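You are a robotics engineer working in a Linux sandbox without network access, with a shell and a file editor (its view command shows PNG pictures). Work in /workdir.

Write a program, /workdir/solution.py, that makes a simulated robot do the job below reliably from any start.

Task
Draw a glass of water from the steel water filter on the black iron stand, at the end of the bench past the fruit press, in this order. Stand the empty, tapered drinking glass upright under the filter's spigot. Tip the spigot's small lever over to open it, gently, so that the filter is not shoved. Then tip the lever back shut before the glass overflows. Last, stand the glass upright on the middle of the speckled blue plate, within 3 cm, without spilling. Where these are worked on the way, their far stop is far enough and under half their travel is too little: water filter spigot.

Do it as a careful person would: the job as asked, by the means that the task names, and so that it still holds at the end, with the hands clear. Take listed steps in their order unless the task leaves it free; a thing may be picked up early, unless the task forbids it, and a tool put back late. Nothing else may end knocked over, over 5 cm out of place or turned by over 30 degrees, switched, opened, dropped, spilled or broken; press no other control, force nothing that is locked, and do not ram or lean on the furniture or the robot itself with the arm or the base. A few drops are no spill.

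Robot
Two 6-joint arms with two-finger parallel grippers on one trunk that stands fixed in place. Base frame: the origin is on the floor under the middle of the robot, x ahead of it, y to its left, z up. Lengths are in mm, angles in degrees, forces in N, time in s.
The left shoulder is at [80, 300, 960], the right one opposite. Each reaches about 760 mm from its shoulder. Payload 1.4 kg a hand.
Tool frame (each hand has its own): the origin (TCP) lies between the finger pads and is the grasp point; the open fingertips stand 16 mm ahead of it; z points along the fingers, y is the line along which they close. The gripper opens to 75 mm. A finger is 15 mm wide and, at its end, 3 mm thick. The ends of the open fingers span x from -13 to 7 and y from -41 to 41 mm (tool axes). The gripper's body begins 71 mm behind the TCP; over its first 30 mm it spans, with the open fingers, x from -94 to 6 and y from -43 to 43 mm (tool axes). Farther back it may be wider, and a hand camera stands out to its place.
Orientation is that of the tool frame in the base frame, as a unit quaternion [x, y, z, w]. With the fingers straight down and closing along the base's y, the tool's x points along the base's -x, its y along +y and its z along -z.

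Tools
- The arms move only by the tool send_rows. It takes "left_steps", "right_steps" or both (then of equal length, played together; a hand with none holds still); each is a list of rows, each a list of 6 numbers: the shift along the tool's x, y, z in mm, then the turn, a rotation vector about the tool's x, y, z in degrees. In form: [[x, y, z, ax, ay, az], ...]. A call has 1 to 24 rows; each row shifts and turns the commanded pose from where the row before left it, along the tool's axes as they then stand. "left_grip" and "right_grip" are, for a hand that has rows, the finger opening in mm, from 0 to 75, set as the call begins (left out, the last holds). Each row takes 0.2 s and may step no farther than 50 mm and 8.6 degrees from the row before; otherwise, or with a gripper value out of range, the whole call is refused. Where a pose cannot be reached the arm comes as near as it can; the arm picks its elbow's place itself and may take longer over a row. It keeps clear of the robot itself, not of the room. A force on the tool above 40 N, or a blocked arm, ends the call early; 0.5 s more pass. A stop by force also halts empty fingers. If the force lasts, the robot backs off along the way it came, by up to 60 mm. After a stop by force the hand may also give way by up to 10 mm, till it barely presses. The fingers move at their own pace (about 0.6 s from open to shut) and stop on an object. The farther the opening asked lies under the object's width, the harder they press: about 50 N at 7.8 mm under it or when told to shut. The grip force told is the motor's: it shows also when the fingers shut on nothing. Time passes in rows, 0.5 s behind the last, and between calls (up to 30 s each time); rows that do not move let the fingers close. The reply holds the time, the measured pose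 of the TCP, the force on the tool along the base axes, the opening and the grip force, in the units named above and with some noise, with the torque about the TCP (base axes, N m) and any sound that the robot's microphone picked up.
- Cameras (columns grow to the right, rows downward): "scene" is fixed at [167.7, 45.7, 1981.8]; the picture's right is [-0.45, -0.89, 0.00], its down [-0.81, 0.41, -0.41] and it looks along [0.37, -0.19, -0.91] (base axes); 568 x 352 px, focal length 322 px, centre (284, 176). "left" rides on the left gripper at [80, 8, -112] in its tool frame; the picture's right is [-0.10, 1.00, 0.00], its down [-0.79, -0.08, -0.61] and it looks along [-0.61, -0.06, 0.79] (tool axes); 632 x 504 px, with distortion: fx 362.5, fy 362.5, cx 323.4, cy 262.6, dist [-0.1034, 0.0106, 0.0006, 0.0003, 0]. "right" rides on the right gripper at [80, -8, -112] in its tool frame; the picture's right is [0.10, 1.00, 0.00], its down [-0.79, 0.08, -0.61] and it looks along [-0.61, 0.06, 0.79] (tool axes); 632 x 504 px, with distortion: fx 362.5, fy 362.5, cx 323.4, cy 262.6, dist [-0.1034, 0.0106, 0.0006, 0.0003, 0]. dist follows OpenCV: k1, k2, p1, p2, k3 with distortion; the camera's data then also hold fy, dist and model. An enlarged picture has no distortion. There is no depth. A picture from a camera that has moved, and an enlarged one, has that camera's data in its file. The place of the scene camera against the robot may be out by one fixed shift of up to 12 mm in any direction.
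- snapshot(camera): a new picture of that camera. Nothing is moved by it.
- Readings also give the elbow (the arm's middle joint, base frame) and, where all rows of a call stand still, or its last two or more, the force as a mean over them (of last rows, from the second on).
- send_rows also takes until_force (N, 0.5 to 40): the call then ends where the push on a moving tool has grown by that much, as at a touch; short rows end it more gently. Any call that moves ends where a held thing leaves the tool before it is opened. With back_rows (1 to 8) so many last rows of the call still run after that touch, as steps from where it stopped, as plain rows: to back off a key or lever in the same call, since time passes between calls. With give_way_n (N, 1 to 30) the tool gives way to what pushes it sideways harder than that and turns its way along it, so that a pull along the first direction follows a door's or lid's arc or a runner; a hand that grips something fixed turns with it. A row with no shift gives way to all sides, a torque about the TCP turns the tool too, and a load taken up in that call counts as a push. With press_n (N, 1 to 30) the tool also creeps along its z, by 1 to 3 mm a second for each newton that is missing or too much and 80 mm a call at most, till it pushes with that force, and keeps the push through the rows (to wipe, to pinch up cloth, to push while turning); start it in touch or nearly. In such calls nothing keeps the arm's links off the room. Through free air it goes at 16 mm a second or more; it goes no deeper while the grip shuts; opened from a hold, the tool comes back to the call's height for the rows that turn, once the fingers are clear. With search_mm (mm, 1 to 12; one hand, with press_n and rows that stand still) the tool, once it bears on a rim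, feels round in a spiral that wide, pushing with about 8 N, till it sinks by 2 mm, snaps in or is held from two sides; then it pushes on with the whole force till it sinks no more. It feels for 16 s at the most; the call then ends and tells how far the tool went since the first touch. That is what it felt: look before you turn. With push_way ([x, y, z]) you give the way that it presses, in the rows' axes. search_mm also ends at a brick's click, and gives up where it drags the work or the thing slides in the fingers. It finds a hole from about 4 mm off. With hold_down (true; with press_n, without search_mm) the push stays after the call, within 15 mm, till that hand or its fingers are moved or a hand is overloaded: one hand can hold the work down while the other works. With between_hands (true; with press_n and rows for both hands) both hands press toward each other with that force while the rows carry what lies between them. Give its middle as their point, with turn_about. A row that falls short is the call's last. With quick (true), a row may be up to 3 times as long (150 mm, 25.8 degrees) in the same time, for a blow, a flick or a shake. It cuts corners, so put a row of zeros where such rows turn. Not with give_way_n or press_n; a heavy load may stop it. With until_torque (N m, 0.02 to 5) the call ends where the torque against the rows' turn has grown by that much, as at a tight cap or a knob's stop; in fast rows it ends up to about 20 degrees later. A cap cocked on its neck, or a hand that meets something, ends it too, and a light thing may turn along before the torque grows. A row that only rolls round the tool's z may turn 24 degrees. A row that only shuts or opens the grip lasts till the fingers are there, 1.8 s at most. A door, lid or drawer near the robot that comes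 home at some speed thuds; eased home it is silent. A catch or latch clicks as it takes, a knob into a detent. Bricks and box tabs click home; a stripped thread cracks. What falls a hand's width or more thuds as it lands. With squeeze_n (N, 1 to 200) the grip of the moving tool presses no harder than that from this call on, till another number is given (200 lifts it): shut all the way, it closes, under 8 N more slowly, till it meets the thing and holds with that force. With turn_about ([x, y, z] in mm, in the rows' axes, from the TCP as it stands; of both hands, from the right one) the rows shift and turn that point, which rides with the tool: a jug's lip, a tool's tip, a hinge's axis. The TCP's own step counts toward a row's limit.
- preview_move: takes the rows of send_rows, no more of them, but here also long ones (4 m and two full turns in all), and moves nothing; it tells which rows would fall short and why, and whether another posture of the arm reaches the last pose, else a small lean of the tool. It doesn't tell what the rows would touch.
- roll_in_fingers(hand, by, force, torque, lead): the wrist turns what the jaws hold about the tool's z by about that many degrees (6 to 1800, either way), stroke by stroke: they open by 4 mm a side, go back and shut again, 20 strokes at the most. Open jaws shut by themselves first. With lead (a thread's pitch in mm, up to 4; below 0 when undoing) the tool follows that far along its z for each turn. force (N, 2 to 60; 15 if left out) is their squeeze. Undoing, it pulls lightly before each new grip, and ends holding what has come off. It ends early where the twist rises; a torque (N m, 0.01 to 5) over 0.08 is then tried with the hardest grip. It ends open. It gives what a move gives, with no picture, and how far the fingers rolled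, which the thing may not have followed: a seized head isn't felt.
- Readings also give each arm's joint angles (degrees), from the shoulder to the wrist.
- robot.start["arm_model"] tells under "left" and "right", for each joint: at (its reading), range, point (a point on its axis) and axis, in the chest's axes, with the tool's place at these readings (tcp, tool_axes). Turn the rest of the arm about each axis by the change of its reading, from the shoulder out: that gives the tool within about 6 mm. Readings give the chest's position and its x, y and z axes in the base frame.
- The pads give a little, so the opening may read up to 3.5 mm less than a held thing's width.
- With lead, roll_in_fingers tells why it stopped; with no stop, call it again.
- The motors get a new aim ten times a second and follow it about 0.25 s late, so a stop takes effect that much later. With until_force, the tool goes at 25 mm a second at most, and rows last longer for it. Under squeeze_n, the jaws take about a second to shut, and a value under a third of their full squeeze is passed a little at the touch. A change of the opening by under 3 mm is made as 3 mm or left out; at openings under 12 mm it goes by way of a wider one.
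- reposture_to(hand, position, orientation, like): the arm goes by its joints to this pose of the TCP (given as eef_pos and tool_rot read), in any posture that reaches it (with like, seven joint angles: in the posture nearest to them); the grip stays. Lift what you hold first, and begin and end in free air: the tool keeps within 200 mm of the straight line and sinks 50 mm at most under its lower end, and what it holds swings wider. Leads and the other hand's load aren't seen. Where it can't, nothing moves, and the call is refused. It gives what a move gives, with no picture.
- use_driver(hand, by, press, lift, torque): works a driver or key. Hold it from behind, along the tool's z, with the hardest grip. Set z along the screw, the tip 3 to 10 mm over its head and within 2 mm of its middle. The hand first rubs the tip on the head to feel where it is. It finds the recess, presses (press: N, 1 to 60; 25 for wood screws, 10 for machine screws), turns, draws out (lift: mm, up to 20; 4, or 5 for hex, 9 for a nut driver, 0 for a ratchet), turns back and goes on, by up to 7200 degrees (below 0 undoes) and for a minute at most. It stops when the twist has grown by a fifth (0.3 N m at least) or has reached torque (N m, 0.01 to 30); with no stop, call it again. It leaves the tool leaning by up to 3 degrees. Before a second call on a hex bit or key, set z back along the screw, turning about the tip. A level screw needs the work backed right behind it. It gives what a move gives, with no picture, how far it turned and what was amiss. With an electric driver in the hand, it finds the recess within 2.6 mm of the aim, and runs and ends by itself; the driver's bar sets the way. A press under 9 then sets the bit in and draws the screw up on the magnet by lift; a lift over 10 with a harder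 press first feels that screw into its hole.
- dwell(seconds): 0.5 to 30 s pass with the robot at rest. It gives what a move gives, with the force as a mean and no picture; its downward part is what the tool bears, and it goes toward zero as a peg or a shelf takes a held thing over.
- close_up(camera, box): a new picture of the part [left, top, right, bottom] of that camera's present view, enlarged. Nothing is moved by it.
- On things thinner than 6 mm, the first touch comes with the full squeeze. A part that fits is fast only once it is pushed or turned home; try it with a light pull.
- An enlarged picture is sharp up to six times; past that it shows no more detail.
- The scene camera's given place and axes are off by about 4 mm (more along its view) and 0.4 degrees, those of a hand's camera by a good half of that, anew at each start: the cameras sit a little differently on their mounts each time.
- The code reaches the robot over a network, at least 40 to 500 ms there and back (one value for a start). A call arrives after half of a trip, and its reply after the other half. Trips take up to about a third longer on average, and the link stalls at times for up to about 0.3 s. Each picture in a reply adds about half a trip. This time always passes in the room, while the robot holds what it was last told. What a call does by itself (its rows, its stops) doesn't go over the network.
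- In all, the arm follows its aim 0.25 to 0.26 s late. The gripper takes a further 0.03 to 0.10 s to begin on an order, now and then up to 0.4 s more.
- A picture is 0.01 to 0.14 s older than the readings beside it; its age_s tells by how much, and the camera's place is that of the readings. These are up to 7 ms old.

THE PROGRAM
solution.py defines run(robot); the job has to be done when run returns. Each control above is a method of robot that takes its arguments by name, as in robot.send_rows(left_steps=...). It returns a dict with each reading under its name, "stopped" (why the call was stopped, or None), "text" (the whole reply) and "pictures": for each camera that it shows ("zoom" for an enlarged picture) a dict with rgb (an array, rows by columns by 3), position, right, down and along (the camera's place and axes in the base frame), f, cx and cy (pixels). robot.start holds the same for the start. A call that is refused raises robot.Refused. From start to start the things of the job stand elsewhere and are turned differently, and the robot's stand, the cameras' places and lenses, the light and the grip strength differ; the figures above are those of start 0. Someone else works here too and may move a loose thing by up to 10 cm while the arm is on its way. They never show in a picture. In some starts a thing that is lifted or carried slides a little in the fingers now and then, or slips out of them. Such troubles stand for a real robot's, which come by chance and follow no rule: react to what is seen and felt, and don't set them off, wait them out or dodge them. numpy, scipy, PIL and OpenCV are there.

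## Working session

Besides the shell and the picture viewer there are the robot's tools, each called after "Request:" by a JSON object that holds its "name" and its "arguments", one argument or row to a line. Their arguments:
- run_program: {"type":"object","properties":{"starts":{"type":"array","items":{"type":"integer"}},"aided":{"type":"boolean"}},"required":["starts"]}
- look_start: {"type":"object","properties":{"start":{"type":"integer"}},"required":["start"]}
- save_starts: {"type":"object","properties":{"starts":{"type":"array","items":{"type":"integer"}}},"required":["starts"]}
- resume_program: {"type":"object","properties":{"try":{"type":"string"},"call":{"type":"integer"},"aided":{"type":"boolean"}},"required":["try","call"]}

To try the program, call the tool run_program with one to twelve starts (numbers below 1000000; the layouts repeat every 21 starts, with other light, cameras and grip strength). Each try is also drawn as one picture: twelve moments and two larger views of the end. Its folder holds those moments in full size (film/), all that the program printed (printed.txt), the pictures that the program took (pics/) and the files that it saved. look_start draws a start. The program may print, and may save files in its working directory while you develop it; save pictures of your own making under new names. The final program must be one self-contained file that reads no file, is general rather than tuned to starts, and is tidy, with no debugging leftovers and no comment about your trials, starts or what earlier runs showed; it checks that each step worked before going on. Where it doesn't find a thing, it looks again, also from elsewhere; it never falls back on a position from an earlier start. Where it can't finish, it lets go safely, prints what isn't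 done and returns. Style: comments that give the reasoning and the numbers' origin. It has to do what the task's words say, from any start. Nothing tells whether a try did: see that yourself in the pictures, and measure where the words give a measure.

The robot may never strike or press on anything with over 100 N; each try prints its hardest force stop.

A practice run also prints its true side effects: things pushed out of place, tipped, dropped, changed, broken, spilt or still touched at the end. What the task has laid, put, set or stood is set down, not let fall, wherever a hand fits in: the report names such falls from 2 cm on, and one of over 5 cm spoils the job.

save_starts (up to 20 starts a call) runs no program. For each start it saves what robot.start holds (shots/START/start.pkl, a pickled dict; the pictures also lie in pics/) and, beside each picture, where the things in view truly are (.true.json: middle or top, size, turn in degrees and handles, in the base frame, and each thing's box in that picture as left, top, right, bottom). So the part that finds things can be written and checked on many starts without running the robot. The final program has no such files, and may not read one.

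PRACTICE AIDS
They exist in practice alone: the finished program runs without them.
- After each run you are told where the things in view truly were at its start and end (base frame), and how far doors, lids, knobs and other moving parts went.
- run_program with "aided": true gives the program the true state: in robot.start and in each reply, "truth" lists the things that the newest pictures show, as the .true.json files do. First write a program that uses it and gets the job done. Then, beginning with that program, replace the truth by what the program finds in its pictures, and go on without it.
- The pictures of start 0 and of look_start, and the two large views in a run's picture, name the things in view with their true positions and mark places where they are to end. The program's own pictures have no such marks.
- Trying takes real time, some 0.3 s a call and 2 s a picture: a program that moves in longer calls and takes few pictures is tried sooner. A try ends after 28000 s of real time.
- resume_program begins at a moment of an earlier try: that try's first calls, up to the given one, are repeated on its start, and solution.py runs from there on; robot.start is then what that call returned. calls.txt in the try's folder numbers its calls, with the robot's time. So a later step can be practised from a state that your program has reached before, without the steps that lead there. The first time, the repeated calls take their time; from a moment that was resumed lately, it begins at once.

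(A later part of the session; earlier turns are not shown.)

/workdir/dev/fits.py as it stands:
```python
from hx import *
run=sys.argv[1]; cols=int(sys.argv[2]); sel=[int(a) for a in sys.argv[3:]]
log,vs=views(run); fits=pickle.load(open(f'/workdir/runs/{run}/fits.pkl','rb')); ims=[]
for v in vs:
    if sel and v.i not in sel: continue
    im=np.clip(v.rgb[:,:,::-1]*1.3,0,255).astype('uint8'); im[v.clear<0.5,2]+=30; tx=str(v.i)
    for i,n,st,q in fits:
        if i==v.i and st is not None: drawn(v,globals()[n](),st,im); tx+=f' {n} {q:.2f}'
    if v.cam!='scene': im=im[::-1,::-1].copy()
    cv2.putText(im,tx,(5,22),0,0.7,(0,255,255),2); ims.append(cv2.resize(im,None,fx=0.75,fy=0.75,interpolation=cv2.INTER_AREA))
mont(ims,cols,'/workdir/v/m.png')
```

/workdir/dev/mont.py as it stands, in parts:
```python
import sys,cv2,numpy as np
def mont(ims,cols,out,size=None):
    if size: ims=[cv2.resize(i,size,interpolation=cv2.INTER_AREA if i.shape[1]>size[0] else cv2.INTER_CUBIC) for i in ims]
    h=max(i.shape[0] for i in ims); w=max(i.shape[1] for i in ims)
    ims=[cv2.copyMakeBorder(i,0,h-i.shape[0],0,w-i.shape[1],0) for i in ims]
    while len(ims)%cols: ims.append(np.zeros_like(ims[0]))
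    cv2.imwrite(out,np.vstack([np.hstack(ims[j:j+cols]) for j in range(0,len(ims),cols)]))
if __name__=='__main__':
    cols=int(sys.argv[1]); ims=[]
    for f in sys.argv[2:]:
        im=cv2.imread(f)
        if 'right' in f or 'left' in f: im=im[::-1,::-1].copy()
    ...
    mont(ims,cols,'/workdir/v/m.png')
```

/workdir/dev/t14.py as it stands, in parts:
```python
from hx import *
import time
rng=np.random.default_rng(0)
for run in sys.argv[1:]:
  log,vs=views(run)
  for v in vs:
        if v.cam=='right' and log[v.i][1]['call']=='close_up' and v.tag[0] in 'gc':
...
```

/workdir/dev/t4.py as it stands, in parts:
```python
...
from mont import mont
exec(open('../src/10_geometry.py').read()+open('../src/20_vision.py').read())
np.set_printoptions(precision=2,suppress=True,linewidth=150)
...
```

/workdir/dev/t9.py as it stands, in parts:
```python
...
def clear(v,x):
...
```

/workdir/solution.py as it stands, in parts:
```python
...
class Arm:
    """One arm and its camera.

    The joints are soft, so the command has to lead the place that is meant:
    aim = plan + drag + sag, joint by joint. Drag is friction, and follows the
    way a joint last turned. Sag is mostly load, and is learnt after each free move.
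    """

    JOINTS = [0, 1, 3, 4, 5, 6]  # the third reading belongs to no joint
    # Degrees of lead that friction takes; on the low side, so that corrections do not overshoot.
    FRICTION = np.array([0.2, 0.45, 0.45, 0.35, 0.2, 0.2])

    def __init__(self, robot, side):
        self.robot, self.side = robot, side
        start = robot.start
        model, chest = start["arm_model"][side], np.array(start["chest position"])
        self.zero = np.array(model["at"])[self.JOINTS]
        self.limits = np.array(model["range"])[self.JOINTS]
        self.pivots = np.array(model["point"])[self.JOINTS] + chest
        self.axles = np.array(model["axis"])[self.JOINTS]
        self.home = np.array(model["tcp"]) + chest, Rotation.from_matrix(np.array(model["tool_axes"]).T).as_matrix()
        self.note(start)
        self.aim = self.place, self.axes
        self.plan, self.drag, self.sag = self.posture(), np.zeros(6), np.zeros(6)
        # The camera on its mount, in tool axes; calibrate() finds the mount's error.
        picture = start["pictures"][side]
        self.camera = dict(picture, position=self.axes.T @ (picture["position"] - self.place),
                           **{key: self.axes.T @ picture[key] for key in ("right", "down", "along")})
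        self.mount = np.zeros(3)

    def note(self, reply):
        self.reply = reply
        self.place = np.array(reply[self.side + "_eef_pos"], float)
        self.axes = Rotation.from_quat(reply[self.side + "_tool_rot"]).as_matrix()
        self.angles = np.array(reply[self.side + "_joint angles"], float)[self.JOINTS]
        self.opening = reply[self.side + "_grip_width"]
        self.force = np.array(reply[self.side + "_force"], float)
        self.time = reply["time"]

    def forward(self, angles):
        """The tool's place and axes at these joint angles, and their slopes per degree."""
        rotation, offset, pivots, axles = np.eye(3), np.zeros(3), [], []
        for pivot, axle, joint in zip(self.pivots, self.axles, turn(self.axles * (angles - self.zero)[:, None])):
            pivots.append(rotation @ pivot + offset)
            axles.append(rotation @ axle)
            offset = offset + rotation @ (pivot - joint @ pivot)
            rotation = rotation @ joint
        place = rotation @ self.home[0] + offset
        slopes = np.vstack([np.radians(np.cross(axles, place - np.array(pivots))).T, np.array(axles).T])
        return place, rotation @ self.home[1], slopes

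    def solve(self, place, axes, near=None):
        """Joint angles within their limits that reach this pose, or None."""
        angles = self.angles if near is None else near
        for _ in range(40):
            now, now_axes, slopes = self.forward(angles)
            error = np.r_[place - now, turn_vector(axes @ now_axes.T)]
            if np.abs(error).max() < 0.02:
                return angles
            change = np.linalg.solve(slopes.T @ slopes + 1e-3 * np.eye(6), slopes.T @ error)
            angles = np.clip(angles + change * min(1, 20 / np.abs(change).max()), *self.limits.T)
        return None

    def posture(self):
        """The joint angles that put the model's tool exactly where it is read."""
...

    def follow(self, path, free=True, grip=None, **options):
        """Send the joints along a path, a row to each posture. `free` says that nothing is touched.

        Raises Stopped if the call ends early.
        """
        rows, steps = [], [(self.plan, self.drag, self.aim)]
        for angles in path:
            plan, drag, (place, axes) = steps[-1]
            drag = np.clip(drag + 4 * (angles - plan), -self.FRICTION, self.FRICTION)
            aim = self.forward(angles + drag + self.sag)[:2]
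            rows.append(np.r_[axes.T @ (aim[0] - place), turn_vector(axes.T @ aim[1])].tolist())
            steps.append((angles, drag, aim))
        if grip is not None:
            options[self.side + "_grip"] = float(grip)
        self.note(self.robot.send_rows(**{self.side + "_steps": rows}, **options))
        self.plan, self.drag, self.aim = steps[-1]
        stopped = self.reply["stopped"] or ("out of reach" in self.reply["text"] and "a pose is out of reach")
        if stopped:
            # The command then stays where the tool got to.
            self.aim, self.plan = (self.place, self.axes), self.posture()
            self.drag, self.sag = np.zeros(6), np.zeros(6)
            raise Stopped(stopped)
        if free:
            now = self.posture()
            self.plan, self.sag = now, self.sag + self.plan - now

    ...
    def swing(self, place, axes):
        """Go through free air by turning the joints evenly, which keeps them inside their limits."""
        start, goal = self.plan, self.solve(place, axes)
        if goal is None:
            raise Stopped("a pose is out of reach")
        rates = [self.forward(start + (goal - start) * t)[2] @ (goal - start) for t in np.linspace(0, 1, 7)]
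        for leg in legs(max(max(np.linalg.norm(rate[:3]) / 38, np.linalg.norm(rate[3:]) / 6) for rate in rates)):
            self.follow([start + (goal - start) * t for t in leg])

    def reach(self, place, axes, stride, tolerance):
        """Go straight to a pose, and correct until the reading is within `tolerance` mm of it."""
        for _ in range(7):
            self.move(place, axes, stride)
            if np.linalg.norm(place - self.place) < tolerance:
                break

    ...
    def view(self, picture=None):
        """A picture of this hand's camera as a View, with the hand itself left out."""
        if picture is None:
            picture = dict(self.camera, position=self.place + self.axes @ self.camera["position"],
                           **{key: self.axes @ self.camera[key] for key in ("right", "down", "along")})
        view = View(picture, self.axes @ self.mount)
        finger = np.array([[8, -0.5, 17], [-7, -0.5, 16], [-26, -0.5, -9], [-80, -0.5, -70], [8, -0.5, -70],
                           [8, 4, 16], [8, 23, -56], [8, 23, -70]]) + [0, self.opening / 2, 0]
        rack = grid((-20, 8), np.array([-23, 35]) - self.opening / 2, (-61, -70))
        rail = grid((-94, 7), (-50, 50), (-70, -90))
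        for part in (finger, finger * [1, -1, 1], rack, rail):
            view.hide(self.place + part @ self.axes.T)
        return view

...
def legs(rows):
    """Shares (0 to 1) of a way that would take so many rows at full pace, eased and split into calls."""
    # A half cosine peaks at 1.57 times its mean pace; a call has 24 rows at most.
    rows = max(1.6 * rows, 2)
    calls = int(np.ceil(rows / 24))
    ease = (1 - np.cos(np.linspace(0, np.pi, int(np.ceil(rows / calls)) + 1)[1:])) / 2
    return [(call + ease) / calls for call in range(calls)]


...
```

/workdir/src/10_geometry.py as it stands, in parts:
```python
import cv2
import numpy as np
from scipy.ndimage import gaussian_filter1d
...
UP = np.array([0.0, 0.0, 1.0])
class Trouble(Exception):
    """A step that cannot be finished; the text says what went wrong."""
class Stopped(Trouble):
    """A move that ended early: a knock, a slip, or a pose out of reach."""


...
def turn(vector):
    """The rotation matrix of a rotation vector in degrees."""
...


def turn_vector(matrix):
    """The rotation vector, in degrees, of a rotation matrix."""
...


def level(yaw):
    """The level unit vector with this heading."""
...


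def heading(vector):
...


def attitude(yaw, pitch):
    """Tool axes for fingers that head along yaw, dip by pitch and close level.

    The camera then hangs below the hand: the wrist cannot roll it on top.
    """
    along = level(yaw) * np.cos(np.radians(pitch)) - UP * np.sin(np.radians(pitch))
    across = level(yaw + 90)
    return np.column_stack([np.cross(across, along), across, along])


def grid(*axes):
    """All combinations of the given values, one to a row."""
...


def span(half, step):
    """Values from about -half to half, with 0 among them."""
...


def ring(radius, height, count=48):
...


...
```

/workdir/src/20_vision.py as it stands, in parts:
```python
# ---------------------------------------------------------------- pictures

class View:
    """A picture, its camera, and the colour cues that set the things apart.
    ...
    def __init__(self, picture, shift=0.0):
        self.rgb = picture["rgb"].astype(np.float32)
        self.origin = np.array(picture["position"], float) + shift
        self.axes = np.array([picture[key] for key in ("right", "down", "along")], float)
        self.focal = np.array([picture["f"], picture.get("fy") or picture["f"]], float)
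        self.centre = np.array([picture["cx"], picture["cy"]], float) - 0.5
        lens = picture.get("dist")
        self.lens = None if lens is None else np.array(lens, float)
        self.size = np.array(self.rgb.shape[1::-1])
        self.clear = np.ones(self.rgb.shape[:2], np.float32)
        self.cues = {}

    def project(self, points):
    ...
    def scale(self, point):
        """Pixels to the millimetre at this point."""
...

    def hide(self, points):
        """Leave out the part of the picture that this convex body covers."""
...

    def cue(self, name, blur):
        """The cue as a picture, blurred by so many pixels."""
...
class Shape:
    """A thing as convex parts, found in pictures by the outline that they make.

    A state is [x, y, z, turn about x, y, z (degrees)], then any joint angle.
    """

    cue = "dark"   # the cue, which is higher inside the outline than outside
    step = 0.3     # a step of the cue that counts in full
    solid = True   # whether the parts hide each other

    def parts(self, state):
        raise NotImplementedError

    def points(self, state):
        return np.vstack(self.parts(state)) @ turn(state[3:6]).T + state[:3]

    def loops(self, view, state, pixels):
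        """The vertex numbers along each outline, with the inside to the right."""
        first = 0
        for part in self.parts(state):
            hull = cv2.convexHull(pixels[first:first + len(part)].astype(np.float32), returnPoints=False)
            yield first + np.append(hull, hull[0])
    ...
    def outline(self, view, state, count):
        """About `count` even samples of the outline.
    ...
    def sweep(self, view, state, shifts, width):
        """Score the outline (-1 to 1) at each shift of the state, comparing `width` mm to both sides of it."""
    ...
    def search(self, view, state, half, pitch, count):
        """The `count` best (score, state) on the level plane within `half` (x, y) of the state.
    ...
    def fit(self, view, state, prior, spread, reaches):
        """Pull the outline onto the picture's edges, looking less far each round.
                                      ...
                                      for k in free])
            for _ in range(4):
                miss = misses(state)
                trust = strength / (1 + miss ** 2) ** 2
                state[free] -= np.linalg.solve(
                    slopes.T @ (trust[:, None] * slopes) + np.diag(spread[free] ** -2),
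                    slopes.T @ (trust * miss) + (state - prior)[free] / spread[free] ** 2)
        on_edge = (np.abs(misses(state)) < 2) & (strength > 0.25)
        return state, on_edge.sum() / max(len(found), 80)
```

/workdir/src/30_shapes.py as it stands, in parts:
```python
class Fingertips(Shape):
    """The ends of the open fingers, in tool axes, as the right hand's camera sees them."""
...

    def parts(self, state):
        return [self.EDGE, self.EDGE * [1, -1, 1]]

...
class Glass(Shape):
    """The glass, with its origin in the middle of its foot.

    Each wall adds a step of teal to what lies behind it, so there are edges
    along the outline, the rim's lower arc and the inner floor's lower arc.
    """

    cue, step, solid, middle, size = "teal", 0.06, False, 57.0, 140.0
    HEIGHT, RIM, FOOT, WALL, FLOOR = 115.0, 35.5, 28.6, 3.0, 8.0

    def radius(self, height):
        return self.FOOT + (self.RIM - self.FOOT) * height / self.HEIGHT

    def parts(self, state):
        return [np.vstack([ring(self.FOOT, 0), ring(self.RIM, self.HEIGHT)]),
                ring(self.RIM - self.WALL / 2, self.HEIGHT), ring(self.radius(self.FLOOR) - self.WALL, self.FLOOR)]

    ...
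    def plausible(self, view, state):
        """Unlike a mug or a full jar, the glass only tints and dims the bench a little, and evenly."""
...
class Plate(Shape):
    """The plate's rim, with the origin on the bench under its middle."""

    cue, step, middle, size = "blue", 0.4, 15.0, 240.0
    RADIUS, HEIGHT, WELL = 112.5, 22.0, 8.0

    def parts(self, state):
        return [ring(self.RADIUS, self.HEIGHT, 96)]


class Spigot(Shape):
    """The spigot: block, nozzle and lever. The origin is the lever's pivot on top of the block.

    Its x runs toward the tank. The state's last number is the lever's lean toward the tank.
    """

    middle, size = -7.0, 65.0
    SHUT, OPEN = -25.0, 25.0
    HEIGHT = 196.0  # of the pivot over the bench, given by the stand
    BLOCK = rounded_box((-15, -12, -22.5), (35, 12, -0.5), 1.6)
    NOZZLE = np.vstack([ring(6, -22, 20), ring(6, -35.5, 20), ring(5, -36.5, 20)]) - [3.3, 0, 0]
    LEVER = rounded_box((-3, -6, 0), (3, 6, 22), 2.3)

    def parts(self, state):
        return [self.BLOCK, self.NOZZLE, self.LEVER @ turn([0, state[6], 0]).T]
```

```bash
cd /workdir; mkdir -p old; cp src/*.py old/; rm src/50_finding.py; python - <<'E'
s=open('src/10_geometry.py').read()
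s=s.replace("import cv2\n","import time\nfrom itertools import chain\n\nimport cv2\n")
s=s.replace('''def attitude(yaw, pitch):''','''def apart(one, other):
    """The distance between two places, seen from above."""
    return np.hypot(one[0] - other[0], one[1] - other[1])


def attitude(yaw, pitch):''')
open('src/10_geometry.py','w').write(s)

s=open('src/20_vision.py').read()
s=s.replace('''    cue = "dark"   # the cue, which is higher inside the outline than outside
    step = 0.3     # a step of the cue that counts in full
    solid = True   # whether the parts hide each other
''','''    cue = "dark"   # the cue, which is higher inside the outline than outside
    step = 0.3     # a step of the cue that counts in full
    solid = True   # whether the parts hide each other
    middle = 0.0   # the height of its middle over its origin
    size = 100.0   # its greatest extent
    play = (0,)    # degrees by which its heading and its joint may differ from a guess
    enough = 0.7   # the share of the outline that has to show; chance edges give under half
''')
s+='''    def measure(self, view, guess, slack, spread):
        """Fit a thing that lies within `slack` mm of the guess, as `fit` does.

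        A near miss can lock onto the wrong edges, so it starts twice from each of seven depths.
        """
        pitch = max(self.size / 70, 1.5)
        across = grid(span(slack, pitch), span(slack, pitch), [0.0]) @ view.axes
        reaches, fits = pitch * np.array([2, 1.6, 1.2, 0.9, 0.7, 0.5]), []
        for depth in span(slack, slack / 3):
            state = np.array(guess, float)
            state[:3] += depth * view.axes[2]
            scores = self.sweep(view, state, across, pitch)
            for _ in range(2):
                shift = across[np.argmax(scores)]
                scores[np.linalg.norm(across - shift, axis=1) < 1.5 * pitch] = -1
                fits.append(self.fit(view, np.r_[state[:3] + shift, state[3:]], guess, spread, reaches))
        return max(fits, key=lambda fit: fit[1])


'''
s=s.replace("max(len(found), 80)\n\n\n    def measure","max(len(found), 80)\n\n    def measure")
open('src/20_vision.py','w').write(s)

s=open('src/30_shapes.py').read()
s=s.replace('''    def parts(self, state):
        return [np.vstack([ring(self.FOOT, 0)''','''    def volume(self, height):
        """The millilitres that it holds up to this height: a cone's frustum."""
        low, high = self.radius(self.FLOOR) - self.WALL, self.radius(height) - self.WALL
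        return np.pi * (height - self.FLOOR) * (low ** 2 + low * high + high ** 2) / 3000

    def parts(self, state):
        return [np.vstack([ring(self.FOOT, 0)''')
s=s.replace("middle, size = -7.0, 65.0\n","middle, size, play = -7.0, 65.0, (3, 15)\n")
s=s.replace('"teal", 0.06, False, 57.0, 140.0','"teal", 0.06, False, 57.0, 140.0\n    enough = 0.6')
s=s.replace("return [ring(self.RADIUS, self.HEIGHT, 96)]","return [np.vstack([ring(self.RADIUS, self.HEIGHT, 96), ring(70, 0)])]")
s=s.replace('"blue", 0.4, 15.0, 240.0','"blue", 0.4, 15.0, 240.0\n    enough = 0.55')
s=s.rstrip()+"\n\n\nGLASS, PLATE, SPIGOT = Glass(), Plate(), Spigot()\n\n\n"
open('src/30_shapes.py','w').write(s)
E
cat > src/35_camera.py <<'E'
# ---------------------------------------------------------------- the cameras

class Camera:
    """What the scene camera and the hands' cameras have in common."""

    wobble = 0.4  # degrees by which its stated axes may be off

    def __init__(self, robot, name):
        self.robot, self.name = robot, name

    def view(self, picture=None):
        """A picture as a View. Without a picture, it only serves to project."""
        return View(picture or self.robot.start["pictures"][self.name])

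    def look(self, point=None, size=None):
        """A new View: the whole picture, or enlarged so that `size` mm around `point` fill its height."""
        if point is None:
            return self.view(self.robot.snapshot(camera=self.name)["pictures"][self.name])
        whole = self.view()
        # Enlarging past six times adds nothing.
        half = whole.size * np.clip(size * whole.scale(point) / whole.size[1], 1 / 6, 0.98) / 2
        middle = np.clip(whole.project(point), half, whole.size - half)
        box = [int(side) for side in np.r_[middle - half, middle + half]]
        return self.view(self.robot.close_up(camera=self.name, box=box)["pictures"]["zoom"])

    def sight(self, shape, guess, slack, hidden=None):
        """The state of a thing within `slack` mm of the guess, or None if it is not seen there.

        `hidden` holds the corners of something that stands in front of it.
        """
        view = self.look(guess[:3] + shape.middle * UP, shape.size + 2 * slack)
        if hidden is not None:
            view.hide(hidden)
        state, share = shape.measure(view, guess, slack, np.r_[slack, slack, slack, self.wobble, self.wobble, shape.play])
        return state if share >= shape.enough else None


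class Overhead(Camera):
    """The scene camera. It tells where things are to a few centimetres, which the hand's camera then refines."""

    def __init__(self, robot):
        super().__init__(robot, "scene")

    def seek(self, shape, around, half):
        """The likely states of a thing within `half` (x, y) of a state, best first."""
        view = self.look()
        # The steps are about a pixel for the small things, and coarser for the plate's broad rim.
        for _, guess in shape.search(view, around, half, 8 if shape is PLATE else 3, 8 if shape is GLASS else 4):
            if shape is not GLASS:
                guess = self.sight(shape, guess, 20)
            elif not GLASS.plausible(view, guess):  # from above it is too faint to be fitted
                guess = None
            if guess is not None:
                yield guess


E
cat > src/40_arm.py <<'E'
# ---------------------------------------------------------------- the arms

def legs(rows):
    """Shares (0 to 1) of a way that would take so many rows at full pace, eased and split into calls."""
    # A half cosine peaks at 1.57 times its mean pace; a call has 24 rows at most.
    rows = max(1.6 * rows, 2)
    calls = int(np.ceil(rows / 24))
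    ease = (1 - np.cos(np.linspace(0, np.pi, int(np.ceil(rows / calls)) + 1)[1:])) / 2
    return [(call + ease) / calls for call in range(calls)]


class Arm(Camera):
    """One arm and its camera.

    The joints are soft, so the command has to lead the place that is meant:
    aim = plan + drag + sag, joint by joint. Drag is friction, and follows the
    way a joint last turned. Sag is mostly load, and is learnt after each free move.
    The wrist also stands some degrees off its readings. That bias is learnt from
    how upright things seem to lean, and `place` and `axes` are corrected for it.
    """

    wobble = 3.0
    JOINTS = [0, 1, 3, 4, 5, 6]  # the third reading belongs to no joint
    # Degrees of lead that friction takes; on the low side, so that corrections do not overshoot.
    FRICTION = np.array([0.2, 0.45, 0.45, 0.35, 0.2, 0.2])

    def __init__(self, robot, name):
        super().__init__(robot, name)
        start = robot.start
        model, chest = start["arm_model"][name], np.array(start["chest position"])
        self.zero = np.array(model["at"])[self.JOINTS]
        self.limits = np.array(model["range"])[self.JOINTS]
        self.pivots = np.array(model["point"])[self.JOINTS] + chest
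        self.axles = np.array(model["axis"])[self.JOINTS]
        self.home = np.array(model["tcp"]) + chest, Rotation.from_matrix(np.array(model["tool_axes"]).T).as_matrix()
        self.bias, self.clicks = np.zeros(6), 0
        self.note(start)
        self.forget_lead()
        # The camera on its mount, in tool axes; calibrate() finds the mount's error.
        self.camera = self.shifted(start["pictures"][name], self.read, (np.zeros(3), np.eye(3)))
        self.mount = np.zeros(3)

    def note(self, reply):
        """Take in the readings of a reply."""
        self.time, self.opening = reply["time"], reply[self.name + "_grip_width"]
        self.clicks += "click" in reply.get("text", "")
        self.read = np.array(reply[self.name + "_eef_pos"]), Rotation.from_quat(reply[self.name + "_tool_rot"]).as_matrix()
        # The model is some millimetres off, so take the angles that put its tool just where the tool is read.
        angles = np.array(reply[self.name + "_joint angles"])[self.JOINTS]
        solved = self.solve(*self.read, angles)
        self.angles = (angles if solved is None else solved) + self.bias
        self.place, self.axes, _ = self.forward(self.angles)

    def forget_lead(self):
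        """Start afresh from a command that lies where the tool is, as it does after a stop."""
        self.aim, self.plan, self.drag, self.sag = self.read, self.angles, np.zeros(6), np.zeros(6)

    def forward(self, angles):
        """The tool's place and axes at these joint angles, and their slopes per degree."""
        rotation, offset, pivots, axles = np.eye(3), np.zeros(3), [], []
        for pivot, axle, joint in zip(self.pivots, self.axles, turn(self.axles * (angles - self.zero)[:, None])):
            pivots.append(rotation @ pivot + offset)
            axles.append(rotation @ axle)
            offset = offset + rotation @ (pivot - joint @ pivot)
            rotation = rotation @ joint
        place = rotation @ self.home[0] + offset
        slopes = np.vstack([np.radians(np.cross(axles, place - np.array(pivots))).T, np.array(axles).T])
        return place, rotation @ self.home[1], slopes

    def solve(self, place, axes, near=None):
        """Joint angles within their limits that reach this pose, or None."""
        angles = self.angles if near is None else near
        for _ in range(40):
            now, now_axes, slopes = self.forward(angles)
            error = np.r_[place - now, turn_vector(axes @ now_axes.T)]
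            if np.abs(error).max() < 0.02:
                return angles
            change = np.linalg.solve(slopes.T @ slopes + 1e-3 * np.eye(6), slopes.T @ error)
            angles = np.clip(angles + change * min(1, 20 / np.abs(change).max()), *self.limits.T)
        return None

    def radial(self, place):
        """The heading from the shoulder to a place: the one in which the arm reaches farthest."""
        return heading(place[:3] - self.pivots[0])

    def follow(self, path, free=True, grip=None, **options):
        """Send the joints along a path, a row to each posture. `free` says that nothing is touched.

        Raises Stopped if the call ends early.
        """
        rows = []
        for angles in path:
            self.drag = np.clip(self.drag + 4 * (angles - self.plan), -self.FRICTION, self.FRICTION)
            place, axes = self.aim
            self.plan, self.aim = angles, self.forward(angles + self.drag + self.sag - self.bias)[:2]
            rows.append(np.r_[axes.T @ (self.aim[0] - place), turn_vector(axes.T @ self.aim[1])].tolist())
        if grip is not None:
            options[self.name + "_grip"] = float(grip)
        reply = self.robot.send_rows(**{self.name + "_steps": rows}, **options)
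        self.note(reply)
        if reply["stopped"] or "out of reach" in reply["text"]:
            self.forget_lead()
            raise Stopped(reply["stopped"] or "a pose is out of reach")
        if free:
            self.plan, self.sag = self.angles, self.sag + self.plan - self.angles

    def trace(self, pose, rows, **options):
        """Follow pose(t) for t from 0 to 1, which would take so many rows at full pace."""
        path = [self.plan]
        for t in np.concatenate(legs(rows)):
            path.append(self.solve(*pose(t), path[-1]))
            if path[-1] is None:
                raise Stopped("a pose is out of reach")
        for leg in np.split(np.array(path[1:]), len(legs(rows))):
            self.follow(leg, **options)

    def move(self, place, axes=None, stride=30.0, **options):
        """Go straight to a pose, at most `stride` mm and 6 degrees a row; the lead has to fit in a row too."""
        start, start_axes, _ = self.forward(self.plan)
        twist = np.zeros(3) if axes is None else turn_vector(axes @ start_axes.T)
        self.trace(lambda t: (start + (place - start) * t, turn(twist * t) @ start_axes),
                   max(np.linalg.norm(place - start) / stride, np.linalg.norm(twist) / 6), **options)

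    def reach(self, place, axes, stride, tolerance):
        """Go straight to a pose, and correct until the reading is within `tolerance` mm of it."""
        for _ in range(5):
            self.move(place, axes, stride)
            if np.linalg.norm(place - self.place) < tolerance:
                break

    def swing(self, place, axes):
        """Go through free air by turning the joints evenly, which keeps them inside their limits."""
        start, goal = self.plan, self.solve(place, axes)
        if goal is None:
            raise Stopped("a pose is out of reach")
        rates = [self.forward(start + (goal - start) * t)[2] @ (goal - start) for t in np.linspace(0, 1, 7)]
        for leg in legs(max(max(np.linalg.norm(rate[:3]) / 38, np.linalg.norm(rate[3:]) / 6) for rate in rates)):
            self.follow([start + (goal - start) * t for t in leg])

    def rise(self, height):
        """Go straight up to a height. A hand that hangs down tips outward meanwhile, to spare the wrist's limit."""
        if self.place[2] < height:
            tip = -35 * level(self.radial(self.place) + 90) * (self.axes[2, 2] < -0.95)
            self.move(np.r_[self.place[:2], height], turn(tip) @ self.axes)

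    def grip(self, opening, squeeze=200):
        """Set the fingers and wait until they are there."""
        self.follow([self.plan], free=False, grip=opening, squeeze_n=squeeze)

    def pause(self, seconds):
        self.note(self.robot.dwell(seconds=seconds))

    @staticmethod
    def shifted(picture, old, new):
        """A picture's camera data, carried along from one pose (place, axes) of the tool to another."""
        rotation = new[1] @ old[1].T
        return dict(picture, position=new[0] + rotation @ (np.array(picture["position"]) - old[0]),
                    **{key: rotation @ picture[key] for key in ("right", "down", "along")})

    def calibrate(self):
        """Find the camera's mount error from where the first picture shows the open fingertips."""
        view, tips = View(self.camera), Fingertips()
        shifts = grid(span(6, 1.2), span(6, 1.2), span(15, 2.5)) @ view.axes
        state = np.r_[shifts[np.argmax(tips.sweep(view, np.zeros(6), shifts, 1.0))], 0, 0, 0]
        state, share = tips.fit(view, state, np.zeros(6), [4, 4, 4, 0, 0, 0.2], (2, 1, 0.6))
        if share > tips.enough:
            self.mount = -state[:3]

    def view(self, picture=None):
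        """A picture of this hand's camera as a View, with the hand itself left out."""
        taken_at = self.read if picture else (np.zeros(3), np.eye(3))
        view = View(self.shifted(picture or self.camera, taken_at, (self.place, self.axes)), self.axes @ self.mount)
        # The gripper's parts in tool axes, with a millimetre or two to spare.
        finger = np.array([[8, -0.5, 17], [-7, -0.5, 16], [-26, -0.5, -9], [-80, -0.5, -70], [8, -0.5, -70],
                           [8, 4, 16], [8, 23, -56], [8, 23, -70]]) + [0, self.opening / 2, 0]
        rack = grid((-20, 8), np.array([-23, 35]) - self.opening / 2, (-61, -70))
        rail = grid((-94, 7), (-50, 50), (-70, -90))
        for part in (finger, finger * [1, -1, 1], rack, rail):
            view.hide(self.place + part @ self.axes.T)
        return view

    def sight_standing(self, shape, guess, slack):
        """Sight a thing that stands upright, and put its seeming lean down to the wrist's bias."""
        state = self.sight(shape, np.r_[guess[:3], 0, 0, guess[5:]], slack)
        if state is None:
            return None
        place, axes, slopes = self.forward(self.angles)
        change = np.r_[0, 0, 0, -np.linalg.pinv(slopes[3:5, 3:]) @ state[3:5]]
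        self.bias, self.angles, self.plan = self.bias + change, self.angles + change, self.plan + change
        self.place, self.axes, _ = self.forward(self.angles)
        return np.r_[self.place + self.axes @ axes.T @ (state[:3] - place), 0, 0, state[5:]]

    def seek(self, shape, around, half):
        """The state of a standing thing within `half` (x, y) of a state, or None.

        Three heights are tried, for the hand's own height is not sure.
        """
        view = self.look()
        found = [hit for rise in (0, -20, 20) for hit in shape.search(view, around + rise * np.eye(len(around))[2], half, 5, 2)]
        for _, guess in sorted(found, key=lambda hit: -hit[0])[:4]:
            state = self.sight_standing(shape, guess, 25)
            if state is not None:
                return state
        return None


E
cat > src/50_gauge.py <<'E'
# ---------------------------------------------------------------- the water

class Gauge:
    """Reads the water in the glass from the side, through a camera that stands still.

    Water makes the glass paler up to its surface. Taking off the picture of the
    empty glass removes the background, and a step along the height is not
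    upset by a change of exposure.
    """

    HEIGHTS = np.arange(Glass.FLOOR, Glass.HEIGHT - 1)
    WINDOW = 8      # mm that are compared below and above the surface
    LEAST = 0.06    # water gives a step of over 0.1 in log brightness, a moving shadow about a third of that

    def __init__(self, camera, glass):
        self.camera, self.glass = camera, glass
        self.empty = self.profile()

    def profile(self):
        """The brightness up the middle of the glass. The median drops glints."""
        view = self.camera.look(self.glass[:3] + GLASS.middle * UP, 1.3 * GLASS.size)
        across = np.outer(span(18, 1.5), level(heading(self.glass[:3] - view.origin) + 90))
        points = self.glass[:3] + self.HEIGHTS[:, None, None] * UP + across
        return -np.median(view.read(view.cue("dark", 1.0), view.project(points)), axis=1)

    def read(self):
        """The millilitres in the glass, or 0 if no surface shows."""
        steps = np.convolve(self.profile() - self.empty, np.repeat([-1, 1], self.WINDOW), "valid") / self.WINDOW
        return GLASS.volume(self.HEIGHTS[np.argmax(steps) + self.WINDOW]) if steps.max() > self.LEAST else 0.0


E
cat > src/60_job.py <<'E'
# ---------------------------------------------------------------- the job

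class Job:
    """The right hand does the work; the left one only watches the water."""

    # The part of a bench of usual height that the arms can reach: its middle, and half its depth and width.
    BENCH, BENCH_HALF = np.array([560.0, 0.0, 900.0, 0, 0, 0]), (240, 600)
    CLEAR = 190.0   # height over the bench at which a hand passes over glass, jars and mugs

    # The glass is taken from the side, a little over its middle, where the 75 mm jaws have 5 mm to spare
    # on each side. At this pitch the camera under the hand clears the bench, and the gripper's top the spigot.
    GRASP, PITCH = 66.0, 25.0
    LOW, HIGH = 16.0, 34.0  # carrying heights: just clear of the bench, and clear of the plate's rim
    LANE = 135.0            # this far in front of the spigot, the glass passes the press and the stand's legs

    # The lever snaps to the nearer end of its 50 degrees, so a turn of 35 is enough either way. The arm
    # reaches no steeper pitch out there, and at a lower one the camera would come near the glass.
    SHUT_PITCH, OPEN_PITCH = -24.0, 11.0
    # The TCP from the pivot, for level fingers: their lower edge is 7 mm under it, and so clears the block by 9.
    PINCH = np.array([-3.0, 0.0, 16.0])

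    FLOW = 25.0      # ml/s of the open spigot
    PORTION = 220.0  # ml: four fifths of the glass's depth, which leaves 2 cm for carrying
    # Seconds' worth of full flow that run until the lever has been let go, and while it is turned back.
    OPENING, SHUTTING = 1.6, 1.4

    def __init__(self, robot):
        self.overhead, self.hand, self.watcher = Overhead(robot), Arm(robot, "right"), Arm(robot, "left")
        self.bench = self.BENCH.copy()
        self.plate = self.spigot = self.glass = None
        self.hold = None       # while the glass is held: its foot and its axis, in tool axes
        self.facing = False    # whether the open hand stands right in front of the glass
        self.post = None       # the pose to which the watcher returns
        self.running = False   # whether the spigot may be open
        self.drawn = False     # whether the water has been drawn
        self.undone = ["stand the glass under the spigot", "draw the water", "stand the glass on the plate"]

    def do(self):
        self.hand.calibrate()
        self.survey()
        self.persist(self.fill_glass)
        self.persist(self.stand_on_plate)

    def persist(self, step):
        """Do a step; after a mishap, get clear and begin it again with a new look at things."""
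        for tries_left in range(4, -1, -1):
            try:
                return step()
            except Trouble as trouble:
                print("Trouble:", trouble)
                self.get_clear()
                if not tries_left:
                    raise

    def get_clear(self):
        """Shut the spigot, put the glass down and draw both hands back, as far as each can be done."""
        for step in (self.shut_spigot, self.put_down, self.let_go, self.dismiss_watcher):
            try:
                step()
            except Trouble as trouble:
                print("Trouble in getting clear:", trouble)

    # ------------------------------------------------------------ finding things

    def survey(self):
        """First guesses, while the resting arms hide nothing. The plate's size tells the bench's height."""
        self.plate = next(self.overhead.seek(PLATE, self.bench, self.BENCH_HALF), None)
        if self.plate is not None:
            self.bench[2] = self.plate[2]
        self.spigot = next(self.overhead.seek(SPIGOT, self.anywhere(SPIGOT), self.BENCH_HALF), None)
        self.glass = next(self.overhead.seek(GLASS, self.bench, self.BENCH_HALF), None)

    def anywhere(self, shape):
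        """The state of a thing that stands in the middle of the bench."""
        return np.r_[self.bench[:2], self.bench[2] + SPIGOT.HEIGHT, 0, 0, 0, SPIGOT.SHUT] if shape is SPIGOT else self.bench

    def hints(self, shape, last=None):
        """Places at which to look for a thing: where it last was, then what the scene camera and the hand see.

        The hand goes to three lookouts, and so uncovers other parts of the scene camera's view too.
        """
        hand = self.hand
        if last is not None:
            yield last
        yield from self.overhead.seek(shape, self.anywhere(shape), self.BENCH_HALF)
        for yaw in (-20, 15, 50):
            self.lift_hand()
            hand.swing(np.r_[(hand.pivots[0] + 330 * level(yaw))[:2], self.bench[2] + self.CLEAR], attitude(yaw, 50))
            state = hand.seek(shape, self.anywhere(shape), self.BENCH_HALF)
            if state is not None:
                yield state
            yield from self.overhead.seek(shape, self.anywhere(shape), self.BENCH_HALF)

    def lift_hand(self):
        """Bring the right hand above the things on the bench, before it goes any way across."""
        self.facing = False
        if self.hand.place[2] < self.bench[2] + self.CLEAR - 60:
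            self.hand.rise(self.bench[2] + self.CLEAR - 10)

    def find_spigot(self):
        """Measure the spigot with the empty hand: it cannot be seen well through the glass."""
        hand = self.hand
        for guess in self.hints(SPIGOT, self.spigot):
            yaw = hand.radial(guess)
            pose = guess[:3] - 115 * level(yaw) + 25 * UP, attitude(yaw, self.PITCH)
            if hand.solve(*pose) is None:
                continue
            self.lift_hand()
            hand.swing(*pose)
            # The first look allows for a wrist that is 6 degrees off; the second has the spigot in its middle.
            state = hand.sight_standing(SPIGOT, guess, 60)
            state = None if state is None else hand.sight_standing(SPIGOT, state, 12)
            if state is not None:
                self.spigot, self.bench[2] = state, state[2] - SPIGOT.HEIGHT
                return
        raise Trouble("the spigot is not to be seen")

    def beside(self, place, yaw, back, height, pitch):
        """The pose that faces a place along a heading."""
        return place[:3] + height * UP - back * level(yaw), attitude(yaw, pitch)

    def approach(self, glass):
        """The heading along which to take the glass.

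        Straight out is best, but a near glass is taken aslant, so that the elbow does not go behind the robot.
        """
        radial = self.hand.radial(glass)
        for yaw in radial - np.arange(0, 51, 10):
            postures = [self.hand.solve(*self.beside(glass, yaw, back, self.GRASP, self.PITCH)) for back in (65, 0)]
            if all(angles is not None and angles[1] > -22 for angles in postures):
                break
        return yaw

    def overlook(self, guess):
        """Look for the glass from above its rim, where a glass that has been moved is not in the way."""
        hand = self.hand
        for _ in range(3):
            guess = np.r_[guess[:2], self.bench[2:]]
            yaw = max(self.approach(guess), hand.radial(guess) - 35)
            poses = [self.beside(guess, yaw, *view) for view in ((110, 150, 52), (170, 140, 36))]
            poses = [pose for pose in poses if hand.solve(*pose) is not None]
            if not poses:
                break
            self.lift_hand()
            hand.swing(*poses[0])
            state = hand.seek(GLASS, guess, (120, 120))
            if state is None or apart(state, guess) < 40:
                return state
            guess = state
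        return None

    def find_glass(self):
        state = self.hand.sight_standing(GLASS, self.glass, 25) if self.facing else None
        if state is None:
            state = next(filter(lambda seen: seen is not None, map(self.overlook, self.hints(GLASS, self.glass))), None)
        if state is None:
            raise Trouble("no standing glass is to be seen")
        self.glass = state

    def find_plate(self):
        self.plate = next(self.hints(PLATE), None)
        if self.plate is None:
            raise Trouble("the plate is not to be seen")

    # ------------------------------------------------------------ handling the glass

    def pick(self):
        """Close in on the glass in steps, measuring it anew after each, and grip it."""
        hand, yaw = self.hand, self.approach(self.glass)
        # 65 mm off the fingertips are in front of the glass, and 34 mm off they have 1 cm of room. They
        # stop short of its axis, which keeps the gripper's top farther from the spigot.
        for back, stride, tolerance in ((65, 25, 5), (34, 10, 2.5), (4, 10, 2.5)):
            hand.reach(*self.beside(self.glass, yaw, back, self.GRASP, self.PITCH), stride, tolerance)
            self.facing = True
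            state = hand.sight_standing(GLASS, self.glass, 15)
            if state is None:
                raise Trouble("the glass is no longer where the hand was going")
            self.glass = state
        hand.grip(0, squeeze=45)
        self.hold = hand.axes.T @ (self.glass[:3] - hand.place), hand.axes.T @ UP
        self.check_hold()

    def held(self):
        """The state of the glass in the hand."""
        foot, axis = self.hold
        lean = np.degrees(np.cross(UP, self.hand.axes @ axis))
        return np.r_[self.hand.place + self.hand.axes @ foot, lean]

    def check_hold(self):
        """See that the glass is in the fingers, and take note of how it sits there: it may have slid."""
        hand = self.hand
        self.glass = self.held()
        # It is 57 mm wide at its foot and 71 at its rim, and the pads give by up to 3.5.
        if not 53 < hand.opening < 73:
            self.hold = None
            raise Trouble("the glass is not in the fingers")
        state = hand.sight(GLASS, self.glass, 20)
        if state is not None:
            self.hold = hand.axes.T @ (state[:3] - hand.place), hand.axes.T @ turn(state[3:6]) @ UP
            self.glass = state

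    def holding(self, foot, yaw=None):
        """The pose that holds the glass upright with its foot at this place, and the fingers along `yaw`."""
        hand = self.hand
        axes = turn(-self.held()[3:]) @ hand.axes
        if yaw is not None:
            axes = turn((yaw - heading(axes[:, 2])) * UP) @ axes
        return foot - axes @ self.hold[0], axes

    def carry(self, place, height, yaw=None, stride=18, tolerance=4):
        """Bring the glass to a height over the bench at this place, in stages, checking the hold after each.

        At 18 mm a row, eased, the water's surface tilts by about a degree.
        """
        start, goal = self.held()[:3], np.r_[place[:2], self.bench[2] + height]
        first = heading(self.hand.axes[:, 2])
        stages = max(int(np.ceil(apart(start, goal) / 170)), 1)
        for share in np.arange(1, stages + 1) / stages:
            pose = self.holding(start + (goal - start) * share, None if yaw is None else first + (yaw - first) * share)
            self.hand.reach(*pose, stride, tolerance if share == 1 else 7)
            self.check_hold()

    def set_down(self, place, height=0.0):
        """Lower the glass onto a top at this height over the bench, and let it go.

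        Friction swamps the force readings, so it goes by place: it ends once the foot is down at the top,
        or else has stayed behind a command that lies well under it.
        """
        self.carry(place, height + 7, stride=6, tolerance=3)
        top = np.r_[place[:2], self.bench[2] + height]
        for depth in (3, 7, 11):
            self.hand.move(*self.holding(top - depth * UP), stride=4, free=False)
            if self.held()[2] < top[2] + 1.5:
                break
        self.glass, self.hold = self.held(), None
        self.let_go()

    def put_down(self):
        """Stand a glass that is still held on whatever is under it."""
        if self.hold is not None:
            self.check_hold()
            on_plate = self.plate is not None and apart(self.glass, self.plate) < PLATE.RADIUS + GLASS.FOOT
            self.set_down(*((self.plate, PLATE.WELL) if on_plate else (self.glass, 0.0)))

    def let_go(self):
        """Open the hand and draw it straight back, until the fingertips are 3 cm from a glass that was in it."""
        hand, self.hold = self.hand, None
        hand.grip(75)
        if hand.axes[2, 2] > -0.7:  # a steeper hand is above everything
            hand.move(hand.place - 75 * level(heading(hand.axes[:, 2])), stride=12)

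    # ------------------------------------------------------------ under the spigot

    def spot(self):
        """The place on the bench for the glass: 7 mm in front of the nozzle, to keep the gripper from the filter."""
        return self.spigot[:3] - 10 * level(self.spigot[5]) - SPIGOT.HEIGHT * UP

    def fill_glass(self):
        if not self.drawn:
            self.find_spigot()
            self.find_glass()
            if apart(self.glass, self.spot()) > 12:
                self.stand_under_spigot()
            self.draw_water()

    def stand_under_spigot(self):
        self.pick()
        front, yaw, spot = level(self.spigot[5]), self.hand.radial(self.spigot), self.spot()
        lane = spot - self.LANE * level(yaw)
        near_plate = self.plate is not None and min(apart(self.plate, self.glass), apart(self.plate, lane)) < 170
        height = self.HIGH if near_plate else self.LOW
        self.carry(self.glass, height, stride=8)
        # A glass that stands farther out than the lane is drawn back to it first.
        beyond = (self.glass[:3] - lane) @ front
        if beyond > 15:
            self.carry(self.glass[:3] - beyond * front, height)
        self.carry(lane, height, yaw)
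        self.carry(spot, self.LOW, yaw, stride=12)
        self.set_down(spot)

    def post_watcher(self):
        """Put the left hand where it sees the glass from the side, past the press and under the right arm.

        Gives the glass's state as that hand sees it.
        """
        watcher = self.watcher
        watcher.rise(self.bench[2] + self.CLEAR)
        self.post = self.post or (watcher.place, watcher.axes)
        for yaw in self.spigot[5] + np.array([-58, -66]):
            place, axes = self.beside(self.spot(), yaw, 560, self.CLEAR, 35)
            watcher.swing(place, axes)
            watcher.move(place - 55 * UP)
            # A wrist that is 6 degrees off puts things 8 cm off at this range.
            state = watcher.sight_standing(GLASS, self.glass, 90)
            state = None if state is None else watcher.sight_standing(GLASS, state, 20)
            if state is not None:
                return state
            watcher.move(place)
        raise Trouble("the left hand does not see the glass under the spigot")

    def dismiss_watcher(self):
        if self.post is not None:
            self.watcher.rise(self.bench[2] + self.CLEAR)
            self.watcher.swing(*self.post)
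            self.post = None

    # ------------------------------------------------------------ the lever

    def at_lever(self, pitch, back=0.0, up=0.0):
        """The pose that pinches the lever by its sides. All pitches lie on one circle around its pivot."""
        frame = turn(self.spigot[5] * UP)
        place = self.spigot[:3] + frame @ (turn([0, pitch, 0]) @ self.PINCH + [-back, 0, up])
        return place, frame @ attitude(0, pitch)

    def sight_lever(self, pitch, back):
        """Measure the spigot, and the lever's lean, from this far in front of it."""
        self.hand.reach(*self.at_lever(pitch, back, 3), 10, 3)
        state = self.hand.sight_standing(SPIGOT, self.spigot, 15)
        if state is None:
            raise Trouble("the spigot is no longer where the hand was going")
        self.spigot = state

    def pinch(self, pitch):
        """Grip the 12 mm lever hard. Shut fingers have passed over it; at 24 mm they are on the block."""
        for _ in range(3):
            self.hand.grip(0)
            if 9 < self.hand.opening < 15:
                return
            self.spigot[2] += 4 if self.hand.opening > 12 else -4
            self.hand.move(*self.at_lever(pitch), stride=5, grip=34)
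        raise Trouble("the fingers do not get hold of the lever")

    def tip(self, start, end):
        """Turn the pinched lever about its pivot, and let it snap home. Tells whether it clicked.

        A push that is hard enough to tip the lever can slide the whole filter on its stand; a twist cannot.
        """
        clicks = self.hand.clicks
        self.hand.trace(lambda t: self.at_lever(start + (end - start) * t), abs(end - start) / 7, free=False)
        self.hand.grip(26)
        return self.hand.clicks > clicks

    def draw_water(self):
        hand = self.hand
        watched = self.post_watcher()
        self.find_glass()
        self.facing = False
        hand.move(*self.at_lever(0, 100, 5), stride=25, grip=34)
        self.sight_lever(-12, 55)
        self.sight_lever(self.SHUT_PITCH, 28)
        # The rim is 32 mm in radius inside, and the nozzle 6.
        if apart(self.glass, self.spot()) > 15:
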